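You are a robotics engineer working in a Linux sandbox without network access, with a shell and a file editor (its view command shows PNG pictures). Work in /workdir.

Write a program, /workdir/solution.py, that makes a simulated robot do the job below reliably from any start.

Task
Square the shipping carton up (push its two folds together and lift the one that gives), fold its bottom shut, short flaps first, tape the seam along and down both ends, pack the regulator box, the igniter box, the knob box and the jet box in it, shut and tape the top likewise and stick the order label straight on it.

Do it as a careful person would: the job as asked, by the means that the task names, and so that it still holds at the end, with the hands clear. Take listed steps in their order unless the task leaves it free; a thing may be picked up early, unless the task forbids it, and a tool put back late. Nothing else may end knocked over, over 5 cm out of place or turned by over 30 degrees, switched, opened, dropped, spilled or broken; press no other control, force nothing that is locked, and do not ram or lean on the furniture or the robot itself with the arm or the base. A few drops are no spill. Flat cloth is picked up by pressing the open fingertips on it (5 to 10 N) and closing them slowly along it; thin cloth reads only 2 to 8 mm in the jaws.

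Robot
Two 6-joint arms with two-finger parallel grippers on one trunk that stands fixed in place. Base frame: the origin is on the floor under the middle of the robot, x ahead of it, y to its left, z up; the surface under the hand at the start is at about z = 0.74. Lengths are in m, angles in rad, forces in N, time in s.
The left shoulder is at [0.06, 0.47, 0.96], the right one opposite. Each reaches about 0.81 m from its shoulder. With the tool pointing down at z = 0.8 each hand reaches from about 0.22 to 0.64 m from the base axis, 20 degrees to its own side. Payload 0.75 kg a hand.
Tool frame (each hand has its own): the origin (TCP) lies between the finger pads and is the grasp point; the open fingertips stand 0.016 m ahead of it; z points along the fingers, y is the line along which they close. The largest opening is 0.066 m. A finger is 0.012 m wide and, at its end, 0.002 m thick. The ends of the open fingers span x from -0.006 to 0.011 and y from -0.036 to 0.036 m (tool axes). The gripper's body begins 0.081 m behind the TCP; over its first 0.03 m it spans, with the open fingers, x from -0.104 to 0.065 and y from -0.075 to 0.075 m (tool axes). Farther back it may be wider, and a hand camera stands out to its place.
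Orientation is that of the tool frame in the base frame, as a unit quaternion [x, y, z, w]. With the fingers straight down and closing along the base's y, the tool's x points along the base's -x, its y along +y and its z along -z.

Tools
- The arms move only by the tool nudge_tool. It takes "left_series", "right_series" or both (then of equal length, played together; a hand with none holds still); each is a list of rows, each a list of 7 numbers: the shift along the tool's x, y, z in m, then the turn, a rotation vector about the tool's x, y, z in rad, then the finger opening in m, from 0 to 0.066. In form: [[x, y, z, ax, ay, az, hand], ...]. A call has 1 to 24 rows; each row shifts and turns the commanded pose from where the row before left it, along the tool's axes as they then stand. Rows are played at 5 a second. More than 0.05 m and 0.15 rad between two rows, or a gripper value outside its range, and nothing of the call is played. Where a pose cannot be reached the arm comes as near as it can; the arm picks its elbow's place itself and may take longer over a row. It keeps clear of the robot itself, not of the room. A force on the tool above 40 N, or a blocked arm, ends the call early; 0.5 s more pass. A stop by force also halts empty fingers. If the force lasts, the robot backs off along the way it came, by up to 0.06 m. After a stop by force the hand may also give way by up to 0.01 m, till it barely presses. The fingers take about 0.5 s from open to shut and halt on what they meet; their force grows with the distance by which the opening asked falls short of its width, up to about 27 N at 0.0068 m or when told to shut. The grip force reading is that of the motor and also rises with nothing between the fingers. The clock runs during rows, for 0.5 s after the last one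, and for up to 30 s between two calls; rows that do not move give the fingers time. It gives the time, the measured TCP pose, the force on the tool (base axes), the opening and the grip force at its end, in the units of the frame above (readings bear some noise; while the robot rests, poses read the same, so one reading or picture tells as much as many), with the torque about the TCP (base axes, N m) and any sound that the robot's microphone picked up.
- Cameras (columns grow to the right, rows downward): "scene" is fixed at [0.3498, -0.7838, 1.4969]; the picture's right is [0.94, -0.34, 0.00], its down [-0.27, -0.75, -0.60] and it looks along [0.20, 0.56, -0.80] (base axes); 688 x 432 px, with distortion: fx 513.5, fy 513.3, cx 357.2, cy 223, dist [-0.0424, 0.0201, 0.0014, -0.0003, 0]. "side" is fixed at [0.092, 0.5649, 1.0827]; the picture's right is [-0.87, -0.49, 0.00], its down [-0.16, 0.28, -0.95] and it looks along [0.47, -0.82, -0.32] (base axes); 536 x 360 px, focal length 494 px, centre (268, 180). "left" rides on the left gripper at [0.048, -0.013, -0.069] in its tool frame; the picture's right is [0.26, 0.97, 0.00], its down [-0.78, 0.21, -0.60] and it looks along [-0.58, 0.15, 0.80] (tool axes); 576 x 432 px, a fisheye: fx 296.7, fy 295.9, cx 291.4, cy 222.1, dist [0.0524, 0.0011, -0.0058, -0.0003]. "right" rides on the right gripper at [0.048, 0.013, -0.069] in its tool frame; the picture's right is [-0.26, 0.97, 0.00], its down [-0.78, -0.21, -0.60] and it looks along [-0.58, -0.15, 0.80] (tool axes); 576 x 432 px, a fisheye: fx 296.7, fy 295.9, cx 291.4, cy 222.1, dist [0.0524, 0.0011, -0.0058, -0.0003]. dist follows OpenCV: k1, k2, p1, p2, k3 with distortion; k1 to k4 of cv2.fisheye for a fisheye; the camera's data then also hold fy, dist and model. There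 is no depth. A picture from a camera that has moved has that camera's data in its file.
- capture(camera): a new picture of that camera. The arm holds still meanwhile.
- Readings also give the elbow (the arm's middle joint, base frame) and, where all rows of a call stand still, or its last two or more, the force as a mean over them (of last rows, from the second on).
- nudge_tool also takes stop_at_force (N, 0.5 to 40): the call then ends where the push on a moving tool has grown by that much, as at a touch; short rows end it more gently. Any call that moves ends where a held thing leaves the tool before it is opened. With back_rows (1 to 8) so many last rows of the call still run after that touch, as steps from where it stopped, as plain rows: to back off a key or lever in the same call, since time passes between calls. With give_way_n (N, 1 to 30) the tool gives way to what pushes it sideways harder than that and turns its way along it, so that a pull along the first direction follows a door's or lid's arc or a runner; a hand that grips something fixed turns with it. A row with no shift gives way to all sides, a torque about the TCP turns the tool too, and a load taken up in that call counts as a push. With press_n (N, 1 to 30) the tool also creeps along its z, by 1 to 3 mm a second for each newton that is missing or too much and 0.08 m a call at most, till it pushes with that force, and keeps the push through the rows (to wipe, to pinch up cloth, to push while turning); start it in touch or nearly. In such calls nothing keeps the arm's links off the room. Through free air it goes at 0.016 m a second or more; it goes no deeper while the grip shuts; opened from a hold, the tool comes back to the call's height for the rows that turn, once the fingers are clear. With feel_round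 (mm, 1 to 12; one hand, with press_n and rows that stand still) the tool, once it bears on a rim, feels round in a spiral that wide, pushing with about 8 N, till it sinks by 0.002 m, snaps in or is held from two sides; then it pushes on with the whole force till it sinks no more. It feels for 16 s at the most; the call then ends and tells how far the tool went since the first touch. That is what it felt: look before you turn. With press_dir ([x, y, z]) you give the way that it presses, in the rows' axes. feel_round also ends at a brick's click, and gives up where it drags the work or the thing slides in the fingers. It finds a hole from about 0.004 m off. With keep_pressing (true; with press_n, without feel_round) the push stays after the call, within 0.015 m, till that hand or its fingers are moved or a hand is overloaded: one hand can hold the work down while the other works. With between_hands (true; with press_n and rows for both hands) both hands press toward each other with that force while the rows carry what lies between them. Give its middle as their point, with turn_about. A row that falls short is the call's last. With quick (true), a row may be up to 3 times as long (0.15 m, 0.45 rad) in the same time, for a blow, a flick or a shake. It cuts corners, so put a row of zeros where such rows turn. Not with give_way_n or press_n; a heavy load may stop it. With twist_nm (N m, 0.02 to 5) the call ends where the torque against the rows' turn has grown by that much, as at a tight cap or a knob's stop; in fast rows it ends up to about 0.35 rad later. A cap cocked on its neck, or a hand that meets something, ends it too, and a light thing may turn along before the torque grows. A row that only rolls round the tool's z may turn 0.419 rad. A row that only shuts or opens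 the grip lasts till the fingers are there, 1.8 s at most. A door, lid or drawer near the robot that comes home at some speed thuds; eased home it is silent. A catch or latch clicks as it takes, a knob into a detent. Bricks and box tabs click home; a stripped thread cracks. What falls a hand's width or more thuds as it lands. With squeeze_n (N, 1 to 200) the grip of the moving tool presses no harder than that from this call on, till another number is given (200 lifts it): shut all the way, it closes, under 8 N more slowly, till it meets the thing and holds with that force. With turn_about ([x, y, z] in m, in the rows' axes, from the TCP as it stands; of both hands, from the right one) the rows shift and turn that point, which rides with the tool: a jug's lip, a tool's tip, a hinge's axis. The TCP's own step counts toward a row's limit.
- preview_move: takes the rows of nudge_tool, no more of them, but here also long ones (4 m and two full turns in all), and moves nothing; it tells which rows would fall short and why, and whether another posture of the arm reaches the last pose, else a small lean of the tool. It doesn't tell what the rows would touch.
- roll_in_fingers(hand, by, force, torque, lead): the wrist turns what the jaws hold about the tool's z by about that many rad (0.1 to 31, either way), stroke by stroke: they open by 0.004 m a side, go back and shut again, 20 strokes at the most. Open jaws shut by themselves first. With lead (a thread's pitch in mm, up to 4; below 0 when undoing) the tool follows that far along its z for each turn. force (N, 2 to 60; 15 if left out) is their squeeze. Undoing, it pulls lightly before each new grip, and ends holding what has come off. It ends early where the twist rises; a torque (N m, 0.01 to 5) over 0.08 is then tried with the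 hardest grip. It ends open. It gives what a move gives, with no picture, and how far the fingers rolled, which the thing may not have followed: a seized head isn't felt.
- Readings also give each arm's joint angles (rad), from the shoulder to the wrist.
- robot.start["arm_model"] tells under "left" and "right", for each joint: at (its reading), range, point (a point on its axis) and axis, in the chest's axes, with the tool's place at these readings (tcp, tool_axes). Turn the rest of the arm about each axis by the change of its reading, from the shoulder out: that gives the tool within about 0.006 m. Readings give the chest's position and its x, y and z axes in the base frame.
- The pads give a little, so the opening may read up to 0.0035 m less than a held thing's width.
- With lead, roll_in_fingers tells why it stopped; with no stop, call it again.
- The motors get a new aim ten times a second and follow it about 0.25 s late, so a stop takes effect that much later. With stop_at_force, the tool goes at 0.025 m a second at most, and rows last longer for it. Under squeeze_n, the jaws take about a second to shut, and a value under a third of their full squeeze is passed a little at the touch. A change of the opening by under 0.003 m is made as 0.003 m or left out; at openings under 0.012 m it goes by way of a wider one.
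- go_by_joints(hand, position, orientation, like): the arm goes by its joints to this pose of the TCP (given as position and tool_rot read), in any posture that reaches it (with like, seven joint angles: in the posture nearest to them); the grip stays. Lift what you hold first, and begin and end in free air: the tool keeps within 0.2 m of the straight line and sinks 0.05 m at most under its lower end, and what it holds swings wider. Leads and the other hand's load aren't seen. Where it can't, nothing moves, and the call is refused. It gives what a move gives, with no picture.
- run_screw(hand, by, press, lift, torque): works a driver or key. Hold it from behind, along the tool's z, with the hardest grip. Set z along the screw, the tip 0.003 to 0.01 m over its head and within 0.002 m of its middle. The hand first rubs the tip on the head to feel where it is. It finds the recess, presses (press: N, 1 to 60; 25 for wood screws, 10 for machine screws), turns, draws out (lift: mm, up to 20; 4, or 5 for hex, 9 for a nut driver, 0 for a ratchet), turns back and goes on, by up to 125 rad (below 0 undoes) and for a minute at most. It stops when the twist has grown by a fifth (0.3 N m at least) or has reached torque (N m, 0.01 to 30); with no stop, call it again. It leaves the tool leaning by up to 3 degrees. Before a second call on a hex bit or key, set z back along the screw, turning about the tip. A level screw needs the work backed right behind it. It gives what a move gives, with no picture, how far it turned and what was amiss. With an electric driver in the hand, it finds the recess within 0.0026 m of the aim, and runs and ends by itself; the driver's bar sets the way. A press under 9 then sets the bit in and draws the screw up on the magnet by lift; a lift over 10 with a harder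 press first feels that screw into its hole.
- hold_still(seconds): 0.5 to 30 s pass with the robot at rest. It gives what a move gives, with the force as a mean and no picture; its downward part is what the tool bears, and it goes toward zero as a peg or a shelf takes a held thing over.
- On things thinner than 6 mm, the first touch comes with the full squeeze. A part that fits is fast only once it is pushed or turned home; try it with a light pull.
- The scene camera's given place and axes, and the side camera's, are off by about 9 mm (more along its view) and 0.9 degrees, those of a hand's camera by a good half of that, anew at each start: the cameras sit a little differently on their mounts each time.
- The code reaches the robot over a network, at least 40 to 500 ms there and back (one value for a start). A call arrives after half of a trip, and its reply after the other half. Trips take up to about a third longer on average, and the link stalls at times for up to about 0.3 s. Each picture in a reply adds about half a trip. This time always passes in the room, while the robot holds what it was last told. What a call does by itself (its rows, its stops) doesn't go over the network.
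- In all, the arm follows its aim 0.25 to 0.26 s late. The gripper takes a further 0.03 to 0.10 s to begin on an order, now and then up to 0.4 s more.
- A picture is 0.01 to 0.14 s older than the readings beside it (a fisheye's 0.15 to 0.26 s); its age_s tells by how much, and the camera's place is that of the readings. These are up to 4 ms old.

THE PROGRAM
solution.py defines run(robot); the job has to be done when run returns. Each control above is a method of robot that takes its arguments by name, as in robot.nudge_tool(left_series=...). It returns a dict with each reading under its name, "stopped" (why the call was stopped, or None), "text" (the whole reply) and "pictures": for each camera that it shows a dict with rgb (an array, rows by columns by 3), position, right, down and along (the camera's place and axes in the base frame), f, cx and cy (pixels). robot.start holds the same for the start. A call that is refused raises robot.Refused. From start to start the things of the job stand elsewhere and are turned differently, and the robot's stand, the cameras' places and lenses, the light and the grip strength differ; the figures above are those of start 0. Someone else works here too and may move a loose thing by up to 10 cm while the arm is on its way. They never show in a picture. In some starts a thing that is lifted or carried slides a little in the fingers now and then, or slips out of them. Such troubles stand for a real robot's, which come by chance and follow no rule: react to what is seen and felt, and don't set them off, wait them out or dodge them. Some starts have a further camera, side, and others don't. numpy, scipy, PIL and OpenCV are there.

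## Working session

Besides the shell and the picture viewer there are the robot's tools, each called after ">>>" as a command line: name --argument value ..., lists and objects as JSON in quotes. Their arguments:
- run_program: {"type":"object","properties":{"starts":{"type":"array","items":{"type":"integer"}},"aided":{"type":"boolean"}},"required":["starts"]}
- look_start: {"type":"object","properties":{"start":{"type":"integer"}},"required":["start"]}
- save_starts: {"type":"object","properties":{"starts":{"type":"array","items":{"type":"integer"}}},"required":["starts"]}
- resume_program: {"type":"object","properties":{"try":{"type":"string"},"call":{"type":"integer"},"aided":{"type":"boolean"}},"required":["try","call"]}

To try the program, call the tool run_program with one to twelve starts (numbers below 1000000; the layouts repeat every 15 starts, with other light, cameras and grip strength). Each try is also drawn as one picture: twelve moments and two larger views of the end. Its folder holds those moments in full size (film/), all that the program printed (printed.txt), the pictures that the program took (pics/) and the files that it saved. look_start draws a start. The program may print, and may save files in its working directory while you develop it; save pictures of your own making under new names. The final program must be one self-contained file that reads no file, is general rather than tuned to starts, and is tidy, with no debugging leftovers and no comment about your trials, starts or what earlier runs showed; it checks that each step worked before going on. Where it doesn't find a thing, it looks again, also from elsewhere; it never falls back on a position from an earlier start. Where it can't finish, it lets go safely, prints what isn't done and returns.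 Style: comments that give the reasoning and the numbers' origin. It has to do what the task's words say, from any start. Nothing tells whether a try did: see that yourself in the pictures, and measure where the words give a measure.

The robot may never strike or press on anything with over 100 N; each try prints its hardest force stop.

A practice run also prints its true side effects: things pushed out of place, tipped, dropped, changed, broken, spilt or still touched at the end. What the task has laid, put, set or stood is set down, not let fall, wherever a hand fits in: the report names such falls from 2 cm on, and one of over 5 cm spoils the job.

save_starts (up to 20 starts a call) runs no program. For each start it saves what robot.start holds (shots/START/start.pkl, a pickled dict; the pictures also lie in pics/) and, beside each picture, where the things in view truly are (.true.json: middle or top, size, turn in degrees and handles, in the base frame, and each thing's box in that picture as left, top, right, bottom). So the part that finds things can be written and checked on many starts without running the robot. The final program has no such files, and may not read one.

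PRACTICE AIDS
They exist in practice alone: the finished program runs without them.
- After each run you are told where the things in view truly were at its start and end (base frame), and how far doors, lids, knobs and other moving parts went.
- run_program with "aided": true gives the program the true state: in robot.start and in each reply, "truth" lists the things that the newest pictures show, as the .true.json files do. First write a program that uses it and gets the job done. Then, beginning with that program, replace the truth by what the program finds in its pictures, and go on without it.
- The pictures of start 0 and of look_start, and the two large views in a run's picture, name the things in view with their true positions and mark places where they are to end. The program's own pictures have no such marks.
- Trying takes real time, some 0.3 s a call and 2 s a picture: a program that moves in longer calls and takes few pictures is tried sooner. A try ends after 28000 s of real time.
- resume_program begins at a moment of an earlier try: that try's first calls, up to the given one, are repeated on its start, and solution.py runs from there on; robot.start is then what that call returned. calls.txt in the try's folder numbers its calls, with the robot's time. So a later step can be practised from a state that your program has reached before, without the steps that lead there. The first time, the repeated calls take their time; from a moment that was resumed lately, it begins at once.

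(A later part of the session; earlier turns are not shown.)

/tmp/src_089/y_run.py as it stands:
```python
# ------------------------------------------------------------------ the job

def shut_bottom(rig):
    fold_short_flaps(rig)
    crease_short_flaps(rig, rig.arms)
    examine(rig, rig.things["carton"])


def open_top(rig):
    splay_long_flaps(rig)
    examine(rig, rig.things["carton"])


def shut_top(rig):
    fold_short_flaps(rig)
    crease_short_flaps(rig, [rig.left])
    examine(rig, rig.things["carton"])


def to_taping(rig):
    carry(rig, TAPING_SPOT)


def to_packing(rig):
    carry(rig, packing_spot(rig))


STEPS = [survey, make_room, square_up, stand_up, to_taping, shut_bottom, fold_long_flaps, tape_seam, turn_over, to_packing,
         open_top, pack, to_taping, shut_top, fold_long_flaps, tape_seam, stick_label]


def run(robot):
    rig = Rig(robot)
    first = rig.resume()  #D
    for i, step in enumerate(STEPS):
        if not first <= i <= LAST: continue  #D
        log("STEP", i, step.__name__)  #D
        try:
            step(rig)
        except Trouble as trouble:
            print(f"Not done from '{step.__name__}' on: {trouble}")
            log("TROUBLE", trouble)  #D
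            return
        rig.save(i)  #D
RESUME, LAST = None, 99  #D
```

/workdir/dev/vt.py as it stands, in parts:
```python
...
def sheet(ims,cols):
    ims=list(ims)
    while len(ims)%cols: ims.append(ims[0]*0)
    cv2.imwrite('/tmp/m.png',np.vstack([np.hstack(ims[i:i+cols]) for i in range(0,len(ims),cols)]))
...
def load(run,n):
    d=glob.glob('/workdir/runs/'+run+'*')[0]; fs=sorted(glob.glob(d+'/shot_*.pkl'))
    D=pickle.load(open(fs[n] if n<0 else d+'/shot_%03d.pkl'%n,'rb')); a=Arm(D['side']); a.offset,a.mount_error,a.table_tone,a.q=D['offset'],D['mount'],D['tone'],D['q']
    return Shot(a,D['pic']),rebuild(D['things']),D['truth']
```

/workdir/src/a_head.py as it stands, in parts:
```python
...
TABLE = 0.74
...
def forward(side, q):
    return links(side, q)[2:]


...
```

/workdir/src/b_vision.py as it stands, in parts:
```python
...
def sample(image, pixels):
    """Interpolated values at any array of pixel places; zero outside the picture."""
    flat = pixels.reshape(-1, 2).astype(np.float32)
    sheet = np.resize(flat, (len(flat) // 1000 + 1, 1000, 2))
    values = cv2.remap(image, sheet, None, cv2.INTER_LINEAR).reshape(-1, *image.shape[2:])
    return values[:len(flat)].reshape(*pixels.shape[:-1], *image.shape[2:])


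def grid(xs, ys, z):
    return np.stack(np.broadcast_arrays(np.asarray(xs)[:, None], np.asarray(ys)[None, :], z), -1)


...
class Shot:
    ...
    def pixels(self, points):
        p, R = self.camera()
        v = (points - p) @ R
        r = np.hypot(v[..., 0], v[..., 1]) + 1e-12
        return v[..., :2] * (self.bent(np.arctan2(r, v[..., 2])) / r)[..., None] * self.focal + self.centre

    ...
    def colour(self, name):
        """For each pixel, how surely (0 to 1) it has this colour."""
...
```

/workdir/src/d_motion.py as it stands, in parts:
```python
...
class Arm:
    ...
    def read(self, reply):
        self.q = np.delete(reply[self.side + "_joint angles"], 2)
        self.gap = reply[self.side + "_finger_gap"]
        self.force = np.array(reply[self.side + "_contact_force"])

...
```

>>> run_program --starts '[3,0,8]' --aided true

```text
start 3: the program ran to its end; ended at 423 s after 214 calls; force stops 0; side effects: none; picture: runs/090_start3/film.png
truly, at the start (base frame, m): shipping carton middle [0.454, -0.134, 0.742], turned -90.0 degrees; regulator box middle [0.306, 0.097, 0.759], turned -164.0 degrees; shipping carton inside top [0.409, -0.134, 0.828], turned -90.0 degrees; igniter box middle [0.399, 0.242, 0.755], turned -28.0 degrees; knob box middle [0.455, 0.037, 0.759], turned 141.0 degrees; jet box middle [0.523, 0.246, 0.753], turned -146.0 degrees; order label middle [0.574, 0.142, 0.815], turned -90.0 degrees; shipping carton front bottom flap middle [0.36, -0.134, 0.742], turned to 0.0 degrees (shut 90.0, open 0.0); shipping carton left bottom flap middle [0.364, -0.098, 0.749], turned to 0.0 degrees (shut 90.0, open 0.0); shipping carton back bottom flap middle [0.36, -0.303, 0.752], turned to 0.0 degrees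 (shut 90.0, open 0.0); shipping carton left wall middle [0.454, -0.098, 0.749], turned to 2.0 degrees (shut 90.0, open 0.0); shipping carton back wall middle [0.454, -0.303, 0.752], turned to 178.0 degrees (shut 90.0, open 0.0); shipping carton right bottom flap middle [0.364, -0.339, 0.745], turned to -0.0 degrees (shut 90.0, open 0.0); shipping carton right wall middle [0.454, -0.339, 0.745], turned to 2.0 degrees (shut 90.0, open 0.0); shipping carton front top flap middle [0.548, -0.134, 0.742], turned to 0.0 degrees (shut 90.0, open 0.0); shipping carton left top flap middle [0.544, -0.098, 0.749], turned to 0.0 degrees (shut 90.0, open 0.0)
truly, at the end (base frame, m): shipping carton middle [0.335, -0.084, 0.876], turned -82.0 degrees; regulator box middle [0.309, 0.18, 0.759], turned 0.0 degrees; shipping carton inside top [0.421, -0.071, 0.921], turned -82.0 degrees; igniter box middle [0.399, 0.242, 0.755], turned -28.0 degrees; knob box middle [0.461, 0.167, 0.759], turned -149.0 degrees; jet box middle [0.519, 0.242, 0.753], turned -91.0 degrees; order label middle [0.574, 0.142, 0.815], turned -90.0 degrees; shipping carton right bottom flap middle [0.422, -0.252, 0.966], turned to 0.1 degrees (shut 90.0, open 0.0); shipping carton back bottom flap middle [0.477, -0.181, 0.97], turned to 1.4 degrees (shut 90.0, open 0.0); shipping carton right wall middle [0.422, -0.253, 0.876], turned to 46.8 degrees (shut 90.0, open 0.0); rack post middle [0.489, 0.443, 0.806], turned -90.0 degrees; brass thumb nut middle [0.36, 0.493, 0.761], turned -90.0 degrees; brass thumb nut middle [0.416, 0.493, 0.761], turned -90.0 degrees; brass thumb nut middle [0.304, 0.493, 0.761], turned -90.0 degrees; short burner tube middle [0.39, 0.564, 0.749], turned -89.0 degrees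; parts board middle [0.399, 0.469, 0.753], turned -90.0 degrees
truly, parts that move: shipping carton front bottom flap turns from 90 (shut) to 0 (open) degrees: 0 at the start, 0 to 0.2 on the way, 0.2 at the end; shipping carton left bottom flap turns from 90 (shut) to 0 (open) degrees: 0 at the start, 0 to 0.4 on the way, 0.2 at the end; shipping carton back bottom flap turns from 90 (shut) to 0 (open) degrees: 0 at the start, -4.2 to 1.8 on the way, 1.4 at the end; shipping carton left wall turns from 90 (shut) to 0 (open) degrees: 2 at the start, 2 to 124.9 on the way, 46.8 at the end; shipping carton back wall turns from 90 (shut) to 0 (open) degrees: 178 at the start, 55.1 to 178 on the way, 133.2 at the end; shipping carton right bottom flap turns from 90 (shut) to 0 (open) degrees: -0 at the start, -0 to 0.2 on the way, 0.1 at the end; shipping carton right wall turns from 90 (shut) to 0 (open) degrees: 2 at the start, 2 to 124.9 on the way, 46.8 at the end; shipping carton front top flap turns from 90 (shut) to 0 (open) degrees: 0 at the start, 0 to 0.1 on the way, 0.1 at the end
Mishap in 'square the carton': the fold does not give
again: square the carton
Gave up: the carton is not to be made out. Not done: stand it bottom up; place it for taping; fold the short bottom flaps; shut and tape the bottom; turn the carton over; place it for packing; open its top wide; pack the regulator box; pack the igniter box; pack the knob box; pack the jet box; place it for taping again; fold the short top flaps; shut and tape the top; stick the label on

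start 0: the program ran to its end; ended at 246 s after 100 calls; force stops 0; side effects: none; picture: runs/090_start0/film.png
truly, at the start (base frame, m): shipping carton middle [0.57, -0.259, 0.742], turned -93.0 degrees; regulator box middle [0.443, 0.027, 0.759], turned 161.0 degrees; shipping carton inside top [0.526, -0.256, 0.828], turned -93.0 degrees; igniter box middle [0.352, 0.095, 0.755], turned -6.0 degrees; knob box middle [0.566, -0.071, 0.759], turned -98.0 degrees; jet box middle [0.452, 0.194, 0.753], turned 140.0 degrees; order label middle [0.542, 0.068, 0.815], turned -92.0 degrees; shipping carton left bottom flap middle [0.482, -0.219, 0.749], turned to 0.0 degrees (shut 90.0, open 0.0); shipping carton front bottom flap middle [0.476, -0.254, 0.742], turned to 0.0 degrees (shut 90.0, open 0.0); shipping carton left wall middle [0.572, -0.224, 0.749], turned to 2.0 degrees (shut 90.0, open 0.0); shipping carton back bottom flap middle [0.467, -0.423, 0.752], turned to 0.0 degrees (shut 90.0, open 0.0); label feeder middle [0.568, 0.068, 0.777], turned -92.0 degrees; shipping carton right bottom flap middle [0.469, -0.459, 0.745], turned to -0.0 degrees (shut 90.0, open 0.0); shipping carton back wall middle [0.561, -0.428, 0.752], turned to 178.0 degrees (shut 90.0, open 0.0); shipping carton left top flap middle [0.662, -0.229, 0.749], turned to 0.0 degrees (shut 90.0, open 0.0); shipping carton front top flap middle [0.664, -0.264, 0.742], turned to 0.0 degrees (shut 90.0, open 0.0)
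truly, at the end (base frame, m): shipping carton middle [0.57, -0.259, 0.742], turned -93.0 degrees; regulator box middle [0.621, 0.201, 0.759], turned -119.0 degrees; shipping carton inside top [0.526, -0.256, 0.828], turned -93.0 degrees; igniter box middle [0.335, 0.179, 0.755], turned 0.0 degrees; knob box middle [0.646, -0.083, 0.759], turned -98.0 degrees; jet box middle [0.452, 0.194, 0.753], turned 140.0 degrees; order label middle [0.542, 0.068, 0.815], turned -92.0 degrees
truly, parts that move: shipping carton left bottom flap turns from 90 (shut) to 0 (open) degrees: 0 at the start, 0 to 0 on the way, 0 at the end; shipping carton front bottom flap turns from 90 (shut) to 0 (open) degrees: 0 at the start, 0 to 0 on the way, 0 at the end; shipping carton left wall turns from 90 (shut) to 0 (open) degrees: 2 at the start, 2 to 2 on the way, 2 at the end; shipping carton back bottom flap turns from 90 (shut) to 0 (open) degrees: 0 at the start, 0 to 0 on the way, 0 at the end; shipping carton right bottom flap turns from 90 (shut) to 0 (open) degrees: -0 at the start, -0 to -0 on the way, -0 at the end; shipping carton back wall turns from 90 (shut) to 0 (open) degrees: 178 at the start, 178 to 178 on the way, 178 at the end; shipping carton left top flap turns from 90 (shut) to 0 (open) degrees: 0 at the start, 0 to 0 on the way, 0 at the end; shipping carton front top flap turns from 90 (shut) to 0 (open) degrees: 0 at the start, 0 to 0 on the way, 0 at the end
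Mishap in 'make room': the knob box was not gripped
Gave up: no free way for the right arm. Not done: make room; square the carton; stand it bottom up; place it for taping; fold the short bottom flaps; shut and tape the bottom; turn the carton over; place it for packing; open its top wide; pack the regulator box; pack the igniter box; pack the knob box; pack the jet box; place it for taping again; fold the short top flaps; shut and tape the top; stick the label on

start 8: the program ran to its end; ended at 178 s after 88 calls; force stops 0; side effects: none; picture: runs/090_start8/film.png
truly, at the start (base frame, m): shipping carton middle [0.439, -0.166, 0.742], turned -84.0 degrees; regulator box middle [0.401, 0.112, 0.759], turned -75.0 degrees; shipping carton inside top [0.395, -0.171, 0.828], turned -84.0 degrees; igniter box middle [0.501, 0.209, 0.755], turned 177.0 degrees; knob box middle [0.501, 0.091, 0.759], turned -97.0 degrees; jet box middle [0.434, 0.291, 0.753], turned -87.0 degrees; order label middle [0.668, 0.168, 0.815], turned -108.0 degrees; shipping carton left wall middle [0.436, -0.132, 0.749], turned to 2.0 degrees (shut 90.0, open 0.0); shipping carton left bottom flap middle [0.346, -0.14, 0.749], turned to 0.0 degrees (shut 90.0, open 0.0); shipping carton front bottom flap middle [0.346, -0.176, 0.742], turned to 0.0 degrees (shut 90.0, open 0.0); shipping carton left top flap middle [0.525, -0.123, 0.749], turned to 0.0 degrees (shut 90.0, open 0.0); shipping carton back wall middle [0.456, -0.336, 0.752], turned to 178.0 degrees (shut 90.0, open 0.0); shipping carton front top flap middle [0.532, -0.157, 0.742], turned to 0.0 degrees (shut 90.0, open 0.0); shipping carton back bottom flap middle [0.363, -0.345, 0.752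], turned to 0.0 degrees (shut 90.0, open 0.0); shipping carton right wall middle [0.459, -0.371, 0.745], turned to 2.0 degrees (shut 90.0, open 0.0); shipping carton right bottom flap middle [0.37, -0.379, 0.745], turned to -0.0 degrees (shut 90.0, open 0.0)
truly, at the end (base frame, m): shipping carton middle [0.439, -0.166, 0.742], turned -84.0 degrees; regulator box middle [0.373, 0.062, 0.767], turned -97.0 degrees; shipping carton inside top [0.395, -0.171, 0.828], turned -84.0 degrees; igniter box middle [0.501, 0.209, 0.755], turned 177.0 degrees; knob box middle [0.501, 0.091, 0.759], turned -97.0 degrees; jet box middle [0.434, 0.291, 0.753], turned -87.0 degrees; order label middle [0.668, 0.168, 0.815], turned -108.0 degrees; rack post middle [0.539, 0.493, 0.806], turned -90.0 degrees; brass thumb nut middle [0.354, 0.493, 0.761], turned -90.0 degrees; rack post middle [0.539, 0.443, 0.806], turned -90.0 degrees; brass thumb nut middle [0.41, 0.493, 0.761], turned -90.0 degrees; brass thumb nut middle [0.466, 0.493, 0.761], turned -90.0 degrees
truly, parts that move: shipping carton left wall turns from 90 (shut) to 0 (open) degrees: 2 at the start, 2 to 2 on the way, 2 at the end; shipping carton left bottom flap turns from 90 (shut) to 0 (open) degrees: 0 at the start, 0 to 0 on the way, 0 at the end; shipping carton front bottom flap turns from 90 (shut) to 0 (open) degrees: 0 at the start, 0 to 0 on the way, 0 at the end; shipping carton left top flap turns from 90 (shut) to 0 (open) degrees: 0 at the start, 0 to 0 on the way, 0 at the end; shipping carton back wall turns from 90 (shut) to 0 (open) degrees: 178 at the start, 178 to 178 on the way, 178 at the end; shipping carton front top flap turns from 90 (shut) to 0 (open) degrees: 0 at the start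, 0 to 0 on the way, 0 at the end; shipping carton back bottom flap turns from 90 (shut) to 0 (open) degrees: 0 at the start, 0 to 0 on the way, 0 at the end; shipping carton right wall turns from 90 (shut) to 0 (open) degrees: 2 at the start, 2 to 2 on the way, 2 at the end
Mishap in 'make room': the regulator box was not gripped
Gave up: the regulator box is not to be seen. Not done: make room; square the carton; stand it bottom up; place it for taping; fold the short bottom flaps; shut and tape the bottom; turn the carton over; place it for packing; open its top wide; pack the regulator box; pack the igniter box; pack the knob box; pack the jet box; place it for taping again; fold the short top flaps; shut and tape the top; stick the label on
```

```bash
cd /workdir; RUN=090_start8 dev/lg . 150 | sed -n '/STEP 1/,$p' | head -40; echo; RUN=090_start0 dev/lg . 150 | sed -n '/park knob/,$p' | head -40; echo; RUN=090_start3 dev/lg 'lag|slack|>>|locate|scores|MISHAP|STEP|squaring' 150 | sed -n '/STEP 2/,$p'
```

```text
STEP 1 make room
arrangement 0 2 0
park regulator box left [0.403 0.109 15.466] -> [0.406 0.165 0]
travel left [0.8 0.6 1.3 0 1.2 1.1] [0 0 0] 0.05
100 l [0.402 0.11 0.871] miss [-1 1 -3] [1 0 0] F [-5 6 1] g 66.1
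shot 15 left [0.82 0.59 1.34 -0.03 1.23 1.15]
 locate regulator box [1 52] [0.405 0.109 15.409] moved [1.667 -0.266 -0.057]
103 l [0.404 0.111 0.813] miss [-1 2 -1] [0 0 0] F [1 -2 2] g 66.1
104 l [0.406 0.107 0.815] miss [2 -2 0] [0 0 0] F [-5 6 0] g 66.1
106 l [0.406 0.105 0.792] miss [1 -3 18] [-1 -1 0] F [-6 8 23] g 64.6
jaws [('l', 0.0)]
MISHAP the regulator box was not gripped
jaws [('l', 20.1)]
jaws [('r', 66.1)]
113 l [0.401 0.107 0.843] miss [-4 1 -19] [1 1 0] F [0 0 -3] g 20.1
116 l [0.399 0.107 1.029] miss [-2 0 -1] [0 0 0] F [-6 7 -4] g 20.1
118 r [0.337 -0.5 1.257] miss [2 0 0] [0 0 0] F [-3 2 -6] g 66.1
119 r [0.337 -0.5 1.257] miss [0 0 0] [0 0 0] F [-3 2 -5] g 66.1
travel left [-0.1 -0.5 1.7 0 1.3 0] [0 0 0] 0.205
123 l [0.371 0.5 1.2] miss [1 2 -2] [-1 1 0] F [4 0 5] g 20.1
travel right [-0.1 -0.5 1.7 0 1.3 0] [0 0 0] 0.232
124 r [0.365 -0.499 1.203] miss [-2 1 1] [0 -1 0] F [5 -1 4] g 66.1
travel left [0.6 0.5 1.1 0.1 1.7 0] [0 0 0] 0.175
128 l [0.434 0.204 0.989] miss [1 0 -4] [1 0 0] F [-7 5 -3] g 66.1
shot 16 left [0.58 0.49 1.11 0.07 1.73 -0.01]
 locate regulator box [0.62 24] [0.405 0.109 15.409] moved [0 0 0]
travel left [0.9 0.6 0.9 0.1 1.8 0] [0 0 0] 0.156
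131 l [0.357 0.086 0.983] miss [2 2 1] [0 -1 0] F [-6 8 -4] g 66.1
shot 17 left [0.88 0.6 0.95 0.06 1.78 0]
 locate regulator box [0.48 24] [0.373 0.055 -8.307] moved [0 0 0]
travel left [1.4 0.6 1 -0.7 1.8 -1.3] [0 0 0] 0.148
137 l [0.272 0.027 1.034] miss [-2 0 -1] [1 0 0] F [2 -10 1] g 66.1
shot 18 left [1.38 0.57 0.98 -0.7 1.79 -1.33]
 locate regulator box [0.6 30] [0.373 0.055 -8.307] moved [0 0 0]
 locate regulator box [0.32 32] [0.373 0.055 -8.307] moved [0 0 0]
travel left [0.3 0.3 1.6 0.8 1.4 1] [0 0 0] 0.138
146 l [0.408 0.188 1.014] miss [1 1 -2] [-1 1 0] F [6 -2 0] g 66.1
shot 19 left [0.33 0.26 1.61 0.86 1.4 1.02]
 locate regulator box [0.48 23] [0.373 0.055 -8.307] moved [0 0 0]
 locate regulator box [0.25 40] [0.373 0.055 -8.307] moved [0 0 0]

park knob box right [0.56 -0.074 80.87] -> [0.439 -0.03 330]
travel left [-0.1 -0.5 1.7 0 1.3 0] [0 0 0] 0.052
203 l [0.37 0.497 1.199] miss [0 0 -2] [-1 1 0] F [0 0 -3] g 60.1
travel right [0.5 0.8 1.1 0.4 0.9 -1.1] [0 0 0] 0.041
208 r [0.552 -0.122 0.858] miss [0 2 -3] [-1 0 0] F [-7 -5 1] g 66.0
shot 19 right [0.51 0.79 1.09 0.42 0.96 -1.1]
 locate knob box [0.72 39] [0.561 -0.073 82.546] moved [0.262 0.46 1.676]
211 r [0.557 -0.092 0.809] miss [-1 1 0] [0 0 0] F [-8 -5 1] g 66.0
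214 r [0.561 -0.082 0.774] miss [2 -1 2] [0 0 0] F [-9 -6 2] g 66.0
jaws [('r', 0.0)]
MISHAP the knob box was not gripped
jaws [('l', 66.0)]
jaws [('r', 20.0)]
221 l [0.342 0.498 1.256] miss [2 2 -4] [0 0 0] F [-3 0 -6] g 66.0
222 l [0.342 0.498 1.256] miss [0 0 1] [0 0 0] F [-3 0 -6] g 66.0
224 r [0.557 -0.108 0.834] miss [-1 -2 -3] [0 0 0] F [9 7 -3] g 20.0
228 r [0.559 -0.11 1.028] miss [1 -2 -2] [0 1 0] F [-8 -5 -2] g 20.0
travel left [-0.1 -0.5 1.7 0 1.3 0] [0 0 0] 0.232
229 l [0.367 0.497 1.204] miss [-2 -1 3] [0 0 0] F [4 0 4] g 66.0
travel right [-0.1 -0.5 1.7 0 1.3 0] [-0.3 -0.8 -0.3] -0.038
TROUBLE no free way for the right arm
jaws [('l', 66.0)]
jaws [('r', 40.0)]
235 l [0.339 0.494 1.262] miss [3 -1 -1] [0 0 0] F [-2 0 -6] g 66.0
236 l [0.339 0.493 1.262] miss [0 0 0] [0 0 0] F [-2 0 -6] g 66.0
239 r [0.555 -0.137 1.084] miss [1 -1 -7] [0 0 0] F [1 0 -4] g 40.0
240 r [0.555 -0.137 1.084] miss [0 0 0] [0 0 0] F [2 0 -3] g 40.0
travel left [-0.1 -0.5 1.7 0 1.3 0] [0 0 0] 0.232
242 l [0.367 0.499 1.203] miss [-3 1 3] [0 0 0] F [4 -1 4] g 66.0
travel right [-0.1 -0.5 1.7 0 1.3 0] [0 0 0] 0.187
246 r [0.362 -0.499 1.192] miss [0 -3 -3] [1 0 0] F [4 -2 4] g 40.0

STEP 2 square the carton
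 locate carton [0.94 169] [0.445 -0.133 -89.751] moved [-0.705 0.298 0.089]
squaring at [0.445 -0.133 -89.751] None
 locate carton [0.98 178] [0.434 -0.13 -74.924] moved [4.428 0.148 3.076]
squaring at [0.434 -0.13 -74.924] None
 locate carton [0.98 185] [0.428 -0.13 -78.839] moved [-1.551 0.166 -0.839]
squaring at [0.428 -0.13 -78.839] 0
slack -0.00247602219762675
 >> 24 [0.437, -0.123, 0.761] -79.0 9 lw=2 rw=2
lag 20.1
 >> 24 [0.437, -0.123, 0.761] -79.0 9 lw=2 rw=2
 >> 24 [0.437, -0.123, 0.761] -79.0 9 lw=2 rw=2
lag 19.1
 >> 24 [0.438, -0.122, 0.762] -79.0 10 lw=2 rw=2
 >> 24 [0.438, -0.122, 0.762] -79.0 10 lw=2 rw=2
lag 19.1
 >> 2 [0.437, -0.125, 0.742] -79.0 0 lw=2 rw=2
MISHAP the fold does not give
 locate carton [0.3 106] [0.428 -0.13 -78.839 48] moved [0 0 0]
 locate carton [0.3 94] [0.428 -0.13 -78.839 36] moved [0 0 0]
 locate carton [0.26 95] [0.428 -0.13 -78.839 60] moved [0 0 0]
 locate carton [0.56 198] [0.428 -0.13 -78.839 24] moved [0 0 0]
 locate carton [0.83 291] [0.419 -0.106 -78.608 2.174] moved [-8.995 24.049 0.231]
 scores [0 0 0 0 233]
 >> truth [0.43, -0.105, 0.742] -79.0 0 lw=2 rw=2
 locate carton [0.97 171] [0.421 -0.104 -78.442] moved [1.501 1.993 0.167]
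squaring at [0.421 -0.104 -78.442] 0
slack -0.0024312445983415473
 >> 24 [0.431, -0.097, 0.761] -79.0 9 lw=2 rw=2
lag 20.2
 >> 24 [0.432, -0.096, 0.762] -78.0 10 lw=2 rw=2
 >> 24 [0.431, -0.096, 0.762] -79.0 9 lw=2 rw=2
lag 18.5
 >> 24 [0.433, -0.097, 0.742] -78.0 0 lw=24 rw=24
 >> 24 [0.433, -0.097, 0.742] -79.0 0 lw=24 rw=24
lag 11.0
 >> 118 [0.443, -0.151, 0.744] -80.0 1 lw=125 rw=125
 >> 41 [0.443, -0.137, 0.742] -80.0 0 lw=38 rw=38
 locate carton [0.3 107] [0.421 -0.104 -78.442 48] moved [0 0 0]
 locate carton [0.8 276] [0.431 -0.134 -79.942 37.546] moved [10.413 -30.51 -1.501]
 locate carton [0.37 122] [0.421 -0.104 -78.442 60] moved [0 0 0]
 locate carton [0.82 278] [0.431 -0.134 -79.969 37.124] moved [10.443 -30.018 -1.528]
 locate carton [0.38 142] [0.421 -0.104 -78.442 3] moved [0 0 0]
 scores [0 209 0 217 0]
 >> truth [0.443, -0.137, 0.742] -80.0 0 lw=38 rw=38
STEP 3 stand it bottom up
 >> [0.335, -0.082, 0.876] -81.0 90 bbf=2 lw=45 rw=45
 locate carton [0.31 104] [0.405 -0.12 100.031 80 0 0 0 0] moved [0 0 0]
 locate carton [0.36 134] [0.405 -0.12 100.031 65 0 0 0 0] moved [0 0 0]
 locate carton [0.2 64] [0.405 -0.12 -79.969 48] moved [0 0 0]
 scores [0 0 0]
 locate carton [0.29 102] [0.405 -0.12 100.031 80 0 0 0 0] moved [0 0 0]
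 locate carton [0.35 113] [0.405 -0.12 100.031 65 0 0 0 0] moved [0 0 0]
 locate carton [0.19 76] [0.405 -0.12 -79.969 48] moved [0 0 0]
 scores [0 0 0]
 locate carton [0.33 116] [0.405 -0.12 100.031 80 0 0 0 0] moved [0 0 0]
 locate carton [0.44 133] [0.405 -0.12 100.031 65 0 0 0 0] moved [0 0 0]
 locate carton [0.12 32] [0.405 -0.12 -79.969 48] moved [0 0 0]
 scores [0 0 0]
```

View /workdir/runs/090_start8/film.png

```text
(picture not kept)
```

```bash
cd /workdir; python3 - <<'EOF'
import pickle
for n in (15,16):
    D=pickle.load(open(f'/workdir/runs/090_start8/shot_{n:03d}.pkl','rb')); print(D['truth'].get('regulator box'))
EOF
RUN=090_start3 dev/lg . 130 | sed -n '/squaring at .0.428/,/MISHAP/p' | grep -v travel | head -30
```

```text
{'name': 'regulator box', 'centre': [0.401, 0.112, 0.759], 'size': [0.055, 0.09, 0.038], 'yaw': -75.0, 'tilt': 0, 'foot_top_z': [0.74, 0.778]}
{'name': 'regulator box', 'centre': [0.373, 0.062, 0.767], 'size': [0.055, 0.09, 0.038], 'yaw': -97.0, 'tilt': 90, 'foot_top_z': [0.74, 0.795]}
squaring at [0.428 -0.13 -78.839] 0
232 l [0.384 -0.016 0.829] miss [-2 1 1] [0 0 0] F [5 -8 -2] g 65.9
234 r [0.47 -0.434 0.818] miss [2 0 0] [0 0 0] F [2 1 3] g 0.0
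236 l [0.387 -0.017 0.782] miss [2 0 0] [0 0 0] F [-4 5 3] g 65.9
236 r [0.467 -0.434 0.772] miss [-1 0 0] [0 0 0] F [3 0 2] g 0.0
238 l [0.387 -0.017 0.77] miss [1 1 2] [0 0 0] F [0 6 14] g 65.9
238 r [0.468 -0.434 0.759] miss [0 0 1] [0 0 0] F [-5 -1 2] g 0.0
239 l [0.392 -0.032 0.771] miss [3 1 3] [0 0 1] F [-8 11 8] g 65.9
239 r [0.466 -0.42 0.758] miss [1 0 0] [0 0 0] F [6 -1 -3] g 0.0
241 r [0.465 -0.417 0.758] miss [5 -23 0] [-1 -1 -1] F [10 -19 -2] g 0.0
slack -0.00247602219762675
247 r [0.464 -0.41 0.822] miss [5 -20 1] [-2 -1 -1] F [1 -12 -3] g 0.0
 >> 24 [0.437, -0.123, 0.761] -79.0 9 lw=2 rw=2
lag 20.1
248 r [0.465 -0.409 0.824] miss [8 -32 3] [-2 -1 -1] F [8 -21 1] g 0.0
 >> 24 [0.437, -0.123, 0.761] -79.0 9 lw=2 rw=2
250 r [0.464 -0.409 0.825] miss [5 -18 4] [-2 -1 0] F [0 -13 -1] g 0.0
 >> 24 [0.437, -0.123, 0.761] -79.0 9 lw=2 rw=2
lag 19.1
251 r [0.467 -0.408 0.827] miss [12 -41 5] [-3 -1 -2] F [6 -25 1] g 0.0
 >> 24 [0.438, -0.122, 0.762] -79.0 10 lw=2 rw=2
253 r [0.467 -0.409 0.827] miss [7 -18 6] [-2 -1 0] F [1 -12 -1] g 0.0
 >> 24 [0.438, -0.122, 0.762] -79.0 10 lw=2 rw=2
lag 19.1
256 r [0.465 -0.417 0.76] miss [3 -11 2] [-1 0 0] F [4 -9 2] g 0.0
 >> 2 [0.437, -0.125, 0.742] -79.0 0 lw=2 rw=2
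MISHAP the fold does not give
```

```bash
cd /workdir; RUN=081_start8 dev/lg 'park|locate reg|jaws' 120 | head -8; RUN=081_start8 dev/lg . 120 | sed -n '/park reg/,/jaws/p' | head -12; cat > /tmp/t.py <<'EOF'
exec(open('/workdir/dev/vt.py').read())
ims=[]
for run,n in (('090_start8',15),('090_start3',15),('090_start0',15),('090_start0',19),('089_start13',37),('089_start13',38)):
    s,things,T=load(run,n); p,R=forward(s.arm.side,s.q+s.arm.offset); print(run,s.arm.side,np.degrees(s.arm.mount_error[:3]).round(2),(s.arm.mount_error[3:]*1000).round(1),np.degrees(s.arm.offset).round(1))
    im=(255*(np.clip(s.rgb[...,::-1],0,255)/255)**0.6).astype(np.uint8).copy()
    for y in (-1,1):
        px=s.pixels(p+np.array([[x,y*0.033,0.016] for x in (-0.003,0,0.003)])@R.T); c=px[1].round().astype(int)
        cr=cv2.resize(im[c[1]-26:c[1]+27,c[0]-26:c[0]+27],None,fx=4,fy=4,interpolation=cv2.INTER_CUBIC)
        for q in px: cv2.circle(cr,tuple(((q-c+26.5)*4).round().astype(int)),2,(0,0,255),-1)
        ims.append(cr)
sheet(ims,6)
EOF
python3 /tmp/t.py
```

```text
park regulator box left [0.403 0.109 15.557] -> [0.406 0.18 0]
 locate regulator box [1 56] [0.405 0.109 15.516] moved [1.547 -0.656 -0.04]
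jaws [('l', 54.3)]
jaws [('l', 66.1)]
 locate regulator box [1 48] [0.406 0.18 0.13] moved [-0.471 0.249 0.13]
park knob box left [0.504 0.089 -7.274] -> [0.556 0.135 330]
jaws [('l', 50.2)]
jaws [('l', 66.1)]
park regulator box left [0.403 0.109 15.557] -> [0.406 0.18 0]
travel left [0.8 0.6 1.3 0 1.2 1.1] [0 0 0] 0.05
102 l [0.402 0.111 0.872] miss [-1 1 -2] [1 0 0] F [-4 4 0] g 66.1
shot 15 left [0.82 0.58 1.34 -0.03 1.24 1.15]
 locate regulator box [1 56] [0.405 0.109 15.516] moved [1.547 -0.656 -0.04]
104 l [0.404 0.11 0.813] miss [-1 1 -1] [0 0 0] F [0 -2 3] g 66.1
107 l [0.406 0.11 0.773] miss [1 1 -1] [0 0 0] F [0 -2 2] g 66.1
jaws [('l', 54.3)]
090_start8 left [0.1  0.   0.03] [-5.5  7.2  6.5] [ 0.1  0.3 -0.3  0.9 -0.7 -3.5]
090_start3 left [-0.39  0.84 -0.  ] [ 0.9 -3.2 -2.7] [ 1.7  0.5 -0.3 -3.7  1.6  1.7]
090_start0 left [ 0.8  -0.61 -0.05] [-0.2 -1.4 -1.8] [ 0.6  0.3 -0.1 -0.  -0.6  2.3]
090_start0 right [ 0.41 -0.1  -0.09] [5.4 0.1 7.2] [-1.5 -0.1  0.6  3.8  1.3 -3.1]
089_start13 left [-0.08 -0.2   0.  ] [-4.8  0.1  2.4] [ 1.1  0.7 -0.3 -4.4  2.2  0.6]
089_start13 right [-0.15 -0.59 -0.05] [ 5.8  3.  -4.9] [-0.7 -0.3  0.4  4.5 -0.3 -0.8]
```

View /tmp/m.png

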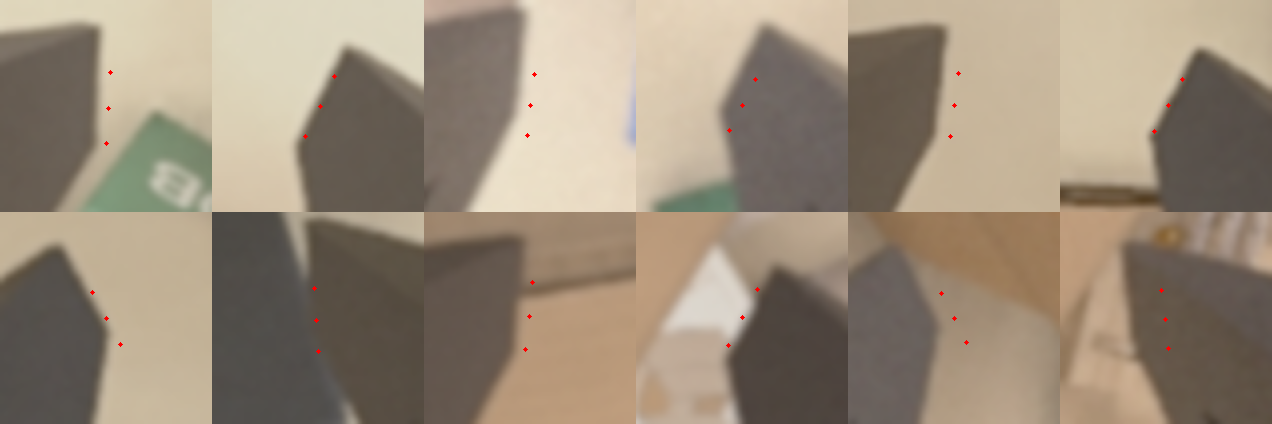

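```bash
cd /workdir; for d in runs/0[6-9]*; do if grep -q '>> 118' $d/log.txt 2>/dev/null; then echo $d $(grep -A200 '>> 118' $d/log.txt | grep '>>' | head -9 | sed 's/.*lw=\([0-9]*\).*/\1/;s/.*>>.*/-/' | tr '\n' ' '); fi; done; RUN=090_start3 dev/lg . 130 | sed -n '/lag 11.0/,/locate/p' | head -20; RUN=081_start13 dev/lg . 130 | sed -n '/>> 24/,/SAVED/p' | head -16
```

```text
runs/063_start12 135 39 39
runs/063_start3 135 39 39 61 61 64 90 88 88
runs/063_start8 135 39 39 66 66 66 86 88 87
runs/081_start13 135 40 46 84 84 83 88 89 88
runs/081_start8 135 45 46 72 70 70 91 90 89
runs/090_start3 125 38 38 45
lag 11.0
317 l [0.383 0.001 0.769] miss [4 2 3] [0 0 0] F [4 -3 -2] g 55.0
318 l [0.382 0.007 0.767] miss [4 2 3] [0 0 0] F [3 -2 -2] g 44.5
320 l [0.38 0.012 0.764] miss [3 1 3] [0 0 0] F [4 -1 -1] g 33.6
321 l [0.381 0.018 0.761] miss [5 1 4] [0 -1 0] F [1 3 5] g 21.8
323 l [0.38 0.022 0.757] miss [5 1 4] [0 -1 0] F [0 3 6] g 11.8
324 l [0.38 0.025 0.756] miss [6 0 8] [-1 0 1] F [1 3 9] g 5.4
335 r [0.414 -0.143 0.904] miss [7 -5 2] [-1 -1 0] F [-5 -7 3] g 0.0
 >> 118 [0.443, -0.151, 0.744] -80.0 1 lw=125 rw=125
345 r [0.453 -0.354 0.865] miss [1 0 2] [0 0 0] F [1 1 2] g 0.0
 >> 41 [0.443, -0.137, 0.742] -80.0 0 lw=38 rw=38
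347 r [0.46 -0.394 0.943] miss [1 -1 -1] [0 0 0] F [-1 1 -4] g 0.0
347 l [0.357 0.105 0.848] miss [-1 1 0] [0 0 0] F [4 -4 -4] g 0.0
travel left [0.9 0.4 1.1 0.3 1.2 -0.3] [0 0 0] 0.012
350 l [0.366 0.02 1.026] miss [1 1 -2] [0 0 0] F [-6 6 -3] g 65.6
shot 28 left [0.85 0.42 1.14 0.33 1.23 -0.28]
travel right [0 0 1.9 0.7 1.4 -0.6] [0 0 0] 0.031
354 r [0.371 -0.346 1.022] miss [0 0 -1] [0 0 0] F [7 1 0] g 65.9
shot 29 right [0.01 -0.05 1.87 0.66 1.44 -0.64]
 locate carton [0.3 107] [0.421 -0.104 -78.442 48] moved [0 0 0]
 >> 24 [0.42, -0.198, 0.744] -83.0 1 lw=22 rw=22
235 l [0.384 -0.092 0.768] miss [4 1 2] [0 0 1] F [7 -7 0] g 55.0
237 l [0.383 -0.085 0.766] miss [4 2 3] [0 0 0] F [7 -4 -2] g 44.3
238 l [0.383 -0.08 0.763] miss [4 1 2] [0 0 0] F [4 -3 -1] g 32.5
240 l [0.384 -0.074 0.76] miss [6 1 3] [-1 0 1] F [5 -3 -2] g 22.2
242 l [0.382 -0.07 0.756] miss [5 1 3] [-1 0 1] F [4 -2 -1] g 12.5
243 l [0.383 -0.068 0.754] miss [6 -1 7] [-1 0 1] F [-1 6 12] g 5.8
254 r [0.406 -0.256 0.899] miss [6 -23 -3] [-3 0 0] F [-5 -20 1] g 0.0
 >> 118 [0.427, -0.246, 0.76] -84.0 6 lw=135 rw=135
265 r [0.429 -0.452 0.865] miss [-1 -1 1] [0 0 0] F [1 0 4] g 0.0
 >> 41 [0.433, -0.202, 0.742] -86.0 0 lw=40 rw=40
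268 r [0.434 -0.493 0.942] miss [-1 -3 -2] [0 0 0] F [0 -1 -4] g 0.0
268 l [0.364 0.014 0.842] miss [-2 1 -6] [0 0 0] F [4 -5 -4] g 0.0
SAVED 2 081_start13 call 118
```

```bash
cd /workdir; for d in runs/0[5-9]*; do [ -f $d/shot_014.pkl ] && [ -f $d/shot_001.pkl ] && echo -n "$d "; done; echo; cat > /tmp/t.py <<'EOF'
exec(open('/workdir/dev/vt.py').read())
ims=[]
for run in sys.argv[1:]:
    ref=pickle.load(open(f'/workdir/runs/{run}/state_0.pkl','rb'))[2]; shots=[]
    for n in range(1,15):
        s,things,T=load(run,n); a=ref[s.arm.side=='right']; s.arm.offset,s.arm.mount_error,s.arm.table_tone=a['offset'],a['mount_error'],a['table_tone']; shots.append(s)
    P=grid(np.arange(0.95,0.55,-0.004),np.arange(0.3,-0.7,-0.004),TABLE)
    seen=sum(sample(s.lit,s.pixels(P)) for s in shots); pap=sum(sample(s.colour('paper'),s.pixels(P)) for s in shots); tab=sum(sample(s.colour('table'),s.pixels(P)) for s in shots)
    im=(np.dstack([pap/(seen+0.1),tab/(seen+0.1),seen/14*0])*255).clip(0,255).astype(np.uint8)
    for x in (0.64,0.7,0.8): im[int((0.95-x)/0.004),::4]=255
    im[::4,75]=255; im[::4,200]=255
    cv2.putText(im,run,(2,10),0,0.35,(0,0,255)); ims.append(cv2.resize(im,None,fx=1.25,fy=1.25))
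sheet(ims,4)
EOF
ls runs/*/state_0.pkl | tr '\n' ' '
```

```text
runs/061_start0 runs/061_start1 runs/061_start2 runs/061_start3 runs/061_start4 runs/061_start5 runs/061_start6 runs/061_start7 runs/062_start10 runs/062_start11 runs/062_start12 runs/062_start13 runs/062_start14 runs/062_start8 runs/062_start9 runs/063_start12 runs/063_start13 runs/063_start3 runs/063_start8 runs/064_start0 runs/064_start12 runs/064_start13 runs/064_start3 runs/081_start0 runs/081_start13 runs/081_start3 runs/081_start8 runs/090_start0 runs/090_start3 runs/090_start8 
runs/062_start10/state_0.pkl runs/062_start11/state_0.pkl runs/062_start12/state_0.pkl runs/062_start13/state_0.pkl runs/062_start14/state_0.pkl runs/062_start8/state_0.pkl runs/062_start9/state_0.pkl runs/063_start12/state_0.pkl runs/063_start13/state_0.pkl runs/063_start3/state_0.pkl runs/063_start8/state_0.pkl runs/064_start0/state_0.pkl runs/064_start12/state_0.pkl runs/064_start13/state_0.pkl runs/064_start3/state_0.pkl runs/072_start3/state_0.pkl runs/077_start3/state_0.pkl runs/079_start3/state_0.pkl runs/080_start3/state_0.pkl runs/081_start0/state_0.pkl runs/081_start13/state_0.pkl runs/081_start3/state_0.pkl runs/081_start8/state_0.pkl runs/082_start13/state_0.pkl runs/083_start13/state_0.pkl runs/084_start13/state_0.pkl runs/085_start13/state_0.pkl runs/086_start13/state_0.pkl runs/090_start0/state_0.pkl runs/090_start3/state_0.pkl runs/090_start8/state_0.pkl 
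```

```bash
cd /workdir && wc -l src/*.py && cat dev/cfg && cat src/y_run.py
```

```text
   169 src/a_head.py
   306 src/b_vision.py
   115 src/c_models.py
   391 src/d_motion.py
   130 src/e_survey.py
   260 src/f_erect.py
   141 src/g_flaps.py
   185 src/h_tape.py
   227 src/i_boxes.py
    69 src/j_label.py
    57 src/y_run.py
  2050 total
#!/bin/bash
# cfg RESUME LAST [extra files]
cd /workdir; echo "RESUME, LAST = $1, $2  #D" > /tmp/cfg.py; shift; shift; dev/build /tmp/cfg.py "$@"
# ------------------------------------------------------------------ the job

def given(*functions, **arguments):
    return [partial(function, **arguments) for function in functions]


# Each step with the check that looks whether it has worked. A check also brings the things' poses up to date.
JOB = [("find the things", survey, lambda rig: rig.edge is not None),
       ("make room", make_room, has_room),
       ("square the carton", square_up, squared),
       ("stand it bottom up", stand_up, stands),
       ("place it for taping", *given(carry, stands_at, spot=taping_spot)),
       ("fold the short bottom flaps", shut_short_flaps, short_flaps_in),
       ("shut and tape the bottom", seal, sealed),
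       ("turn the carton over", turn_over, is_upright),
       ("place it for packing", *given(carry, stands_at, spot=packing_spot)),
       ("open its top wide", splay_long_flaps, long_flaps_out),
       *[(f"pack the {name}", *given(pack, packed, name=name)) for name in PACKING],
       ("place it for taping again", *given(carry, stands_at, spot=taping_spot)),
       ("fold the short top flaps", shut_short_flaps, short_flaps_in),
       ("shut and tape the top", seal, sealed),
       ("stick the label on", stick_label, labelled)]
ATTEMPTS = 5


def accomplish(rig, name, step, check):
    """Do a step until its check holds. Things may be moved or slip meanwhile, so a mishap only leads to a new look."""
    for _ in range(ATTEMPTS):
        try:
            step(rig)
        except Trouble as trouble:
            print(f"Mishap in '{name}': {trouble}")
            log("MISHAP", trouble)  #D
            rig.back_off()
        if check(rig):
            return
        log("AGAIN", name); print("again:", name)  #D
    raise Trouble(f"it did not work in {ATTEMPTS} attempts")


def run(robot):
    rig = Rig(robot)
    first = rig.resume()  #D
    for i, entry in enumerate(JOB):
        if not first <= i <= LAST: continue  #D
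        log("STEP", i, entry[0])  #D
        try:
            accomplish(rig, *entry)
        except (Trouble, robot.Refused) as trouble:
            print(f"Gave up: {trouble}. Not done:", "; ".join(name for name, _, _ in JOB[i:]))
            log("TROUBLE", trouble)  #D
            with suppress(Trouble, robot.Refused):
                rig.back_off()
            return
        rig.save(i)  #D
    rig.rest(*rig.arms)
RESUME, LAST = None, 99  #D
```

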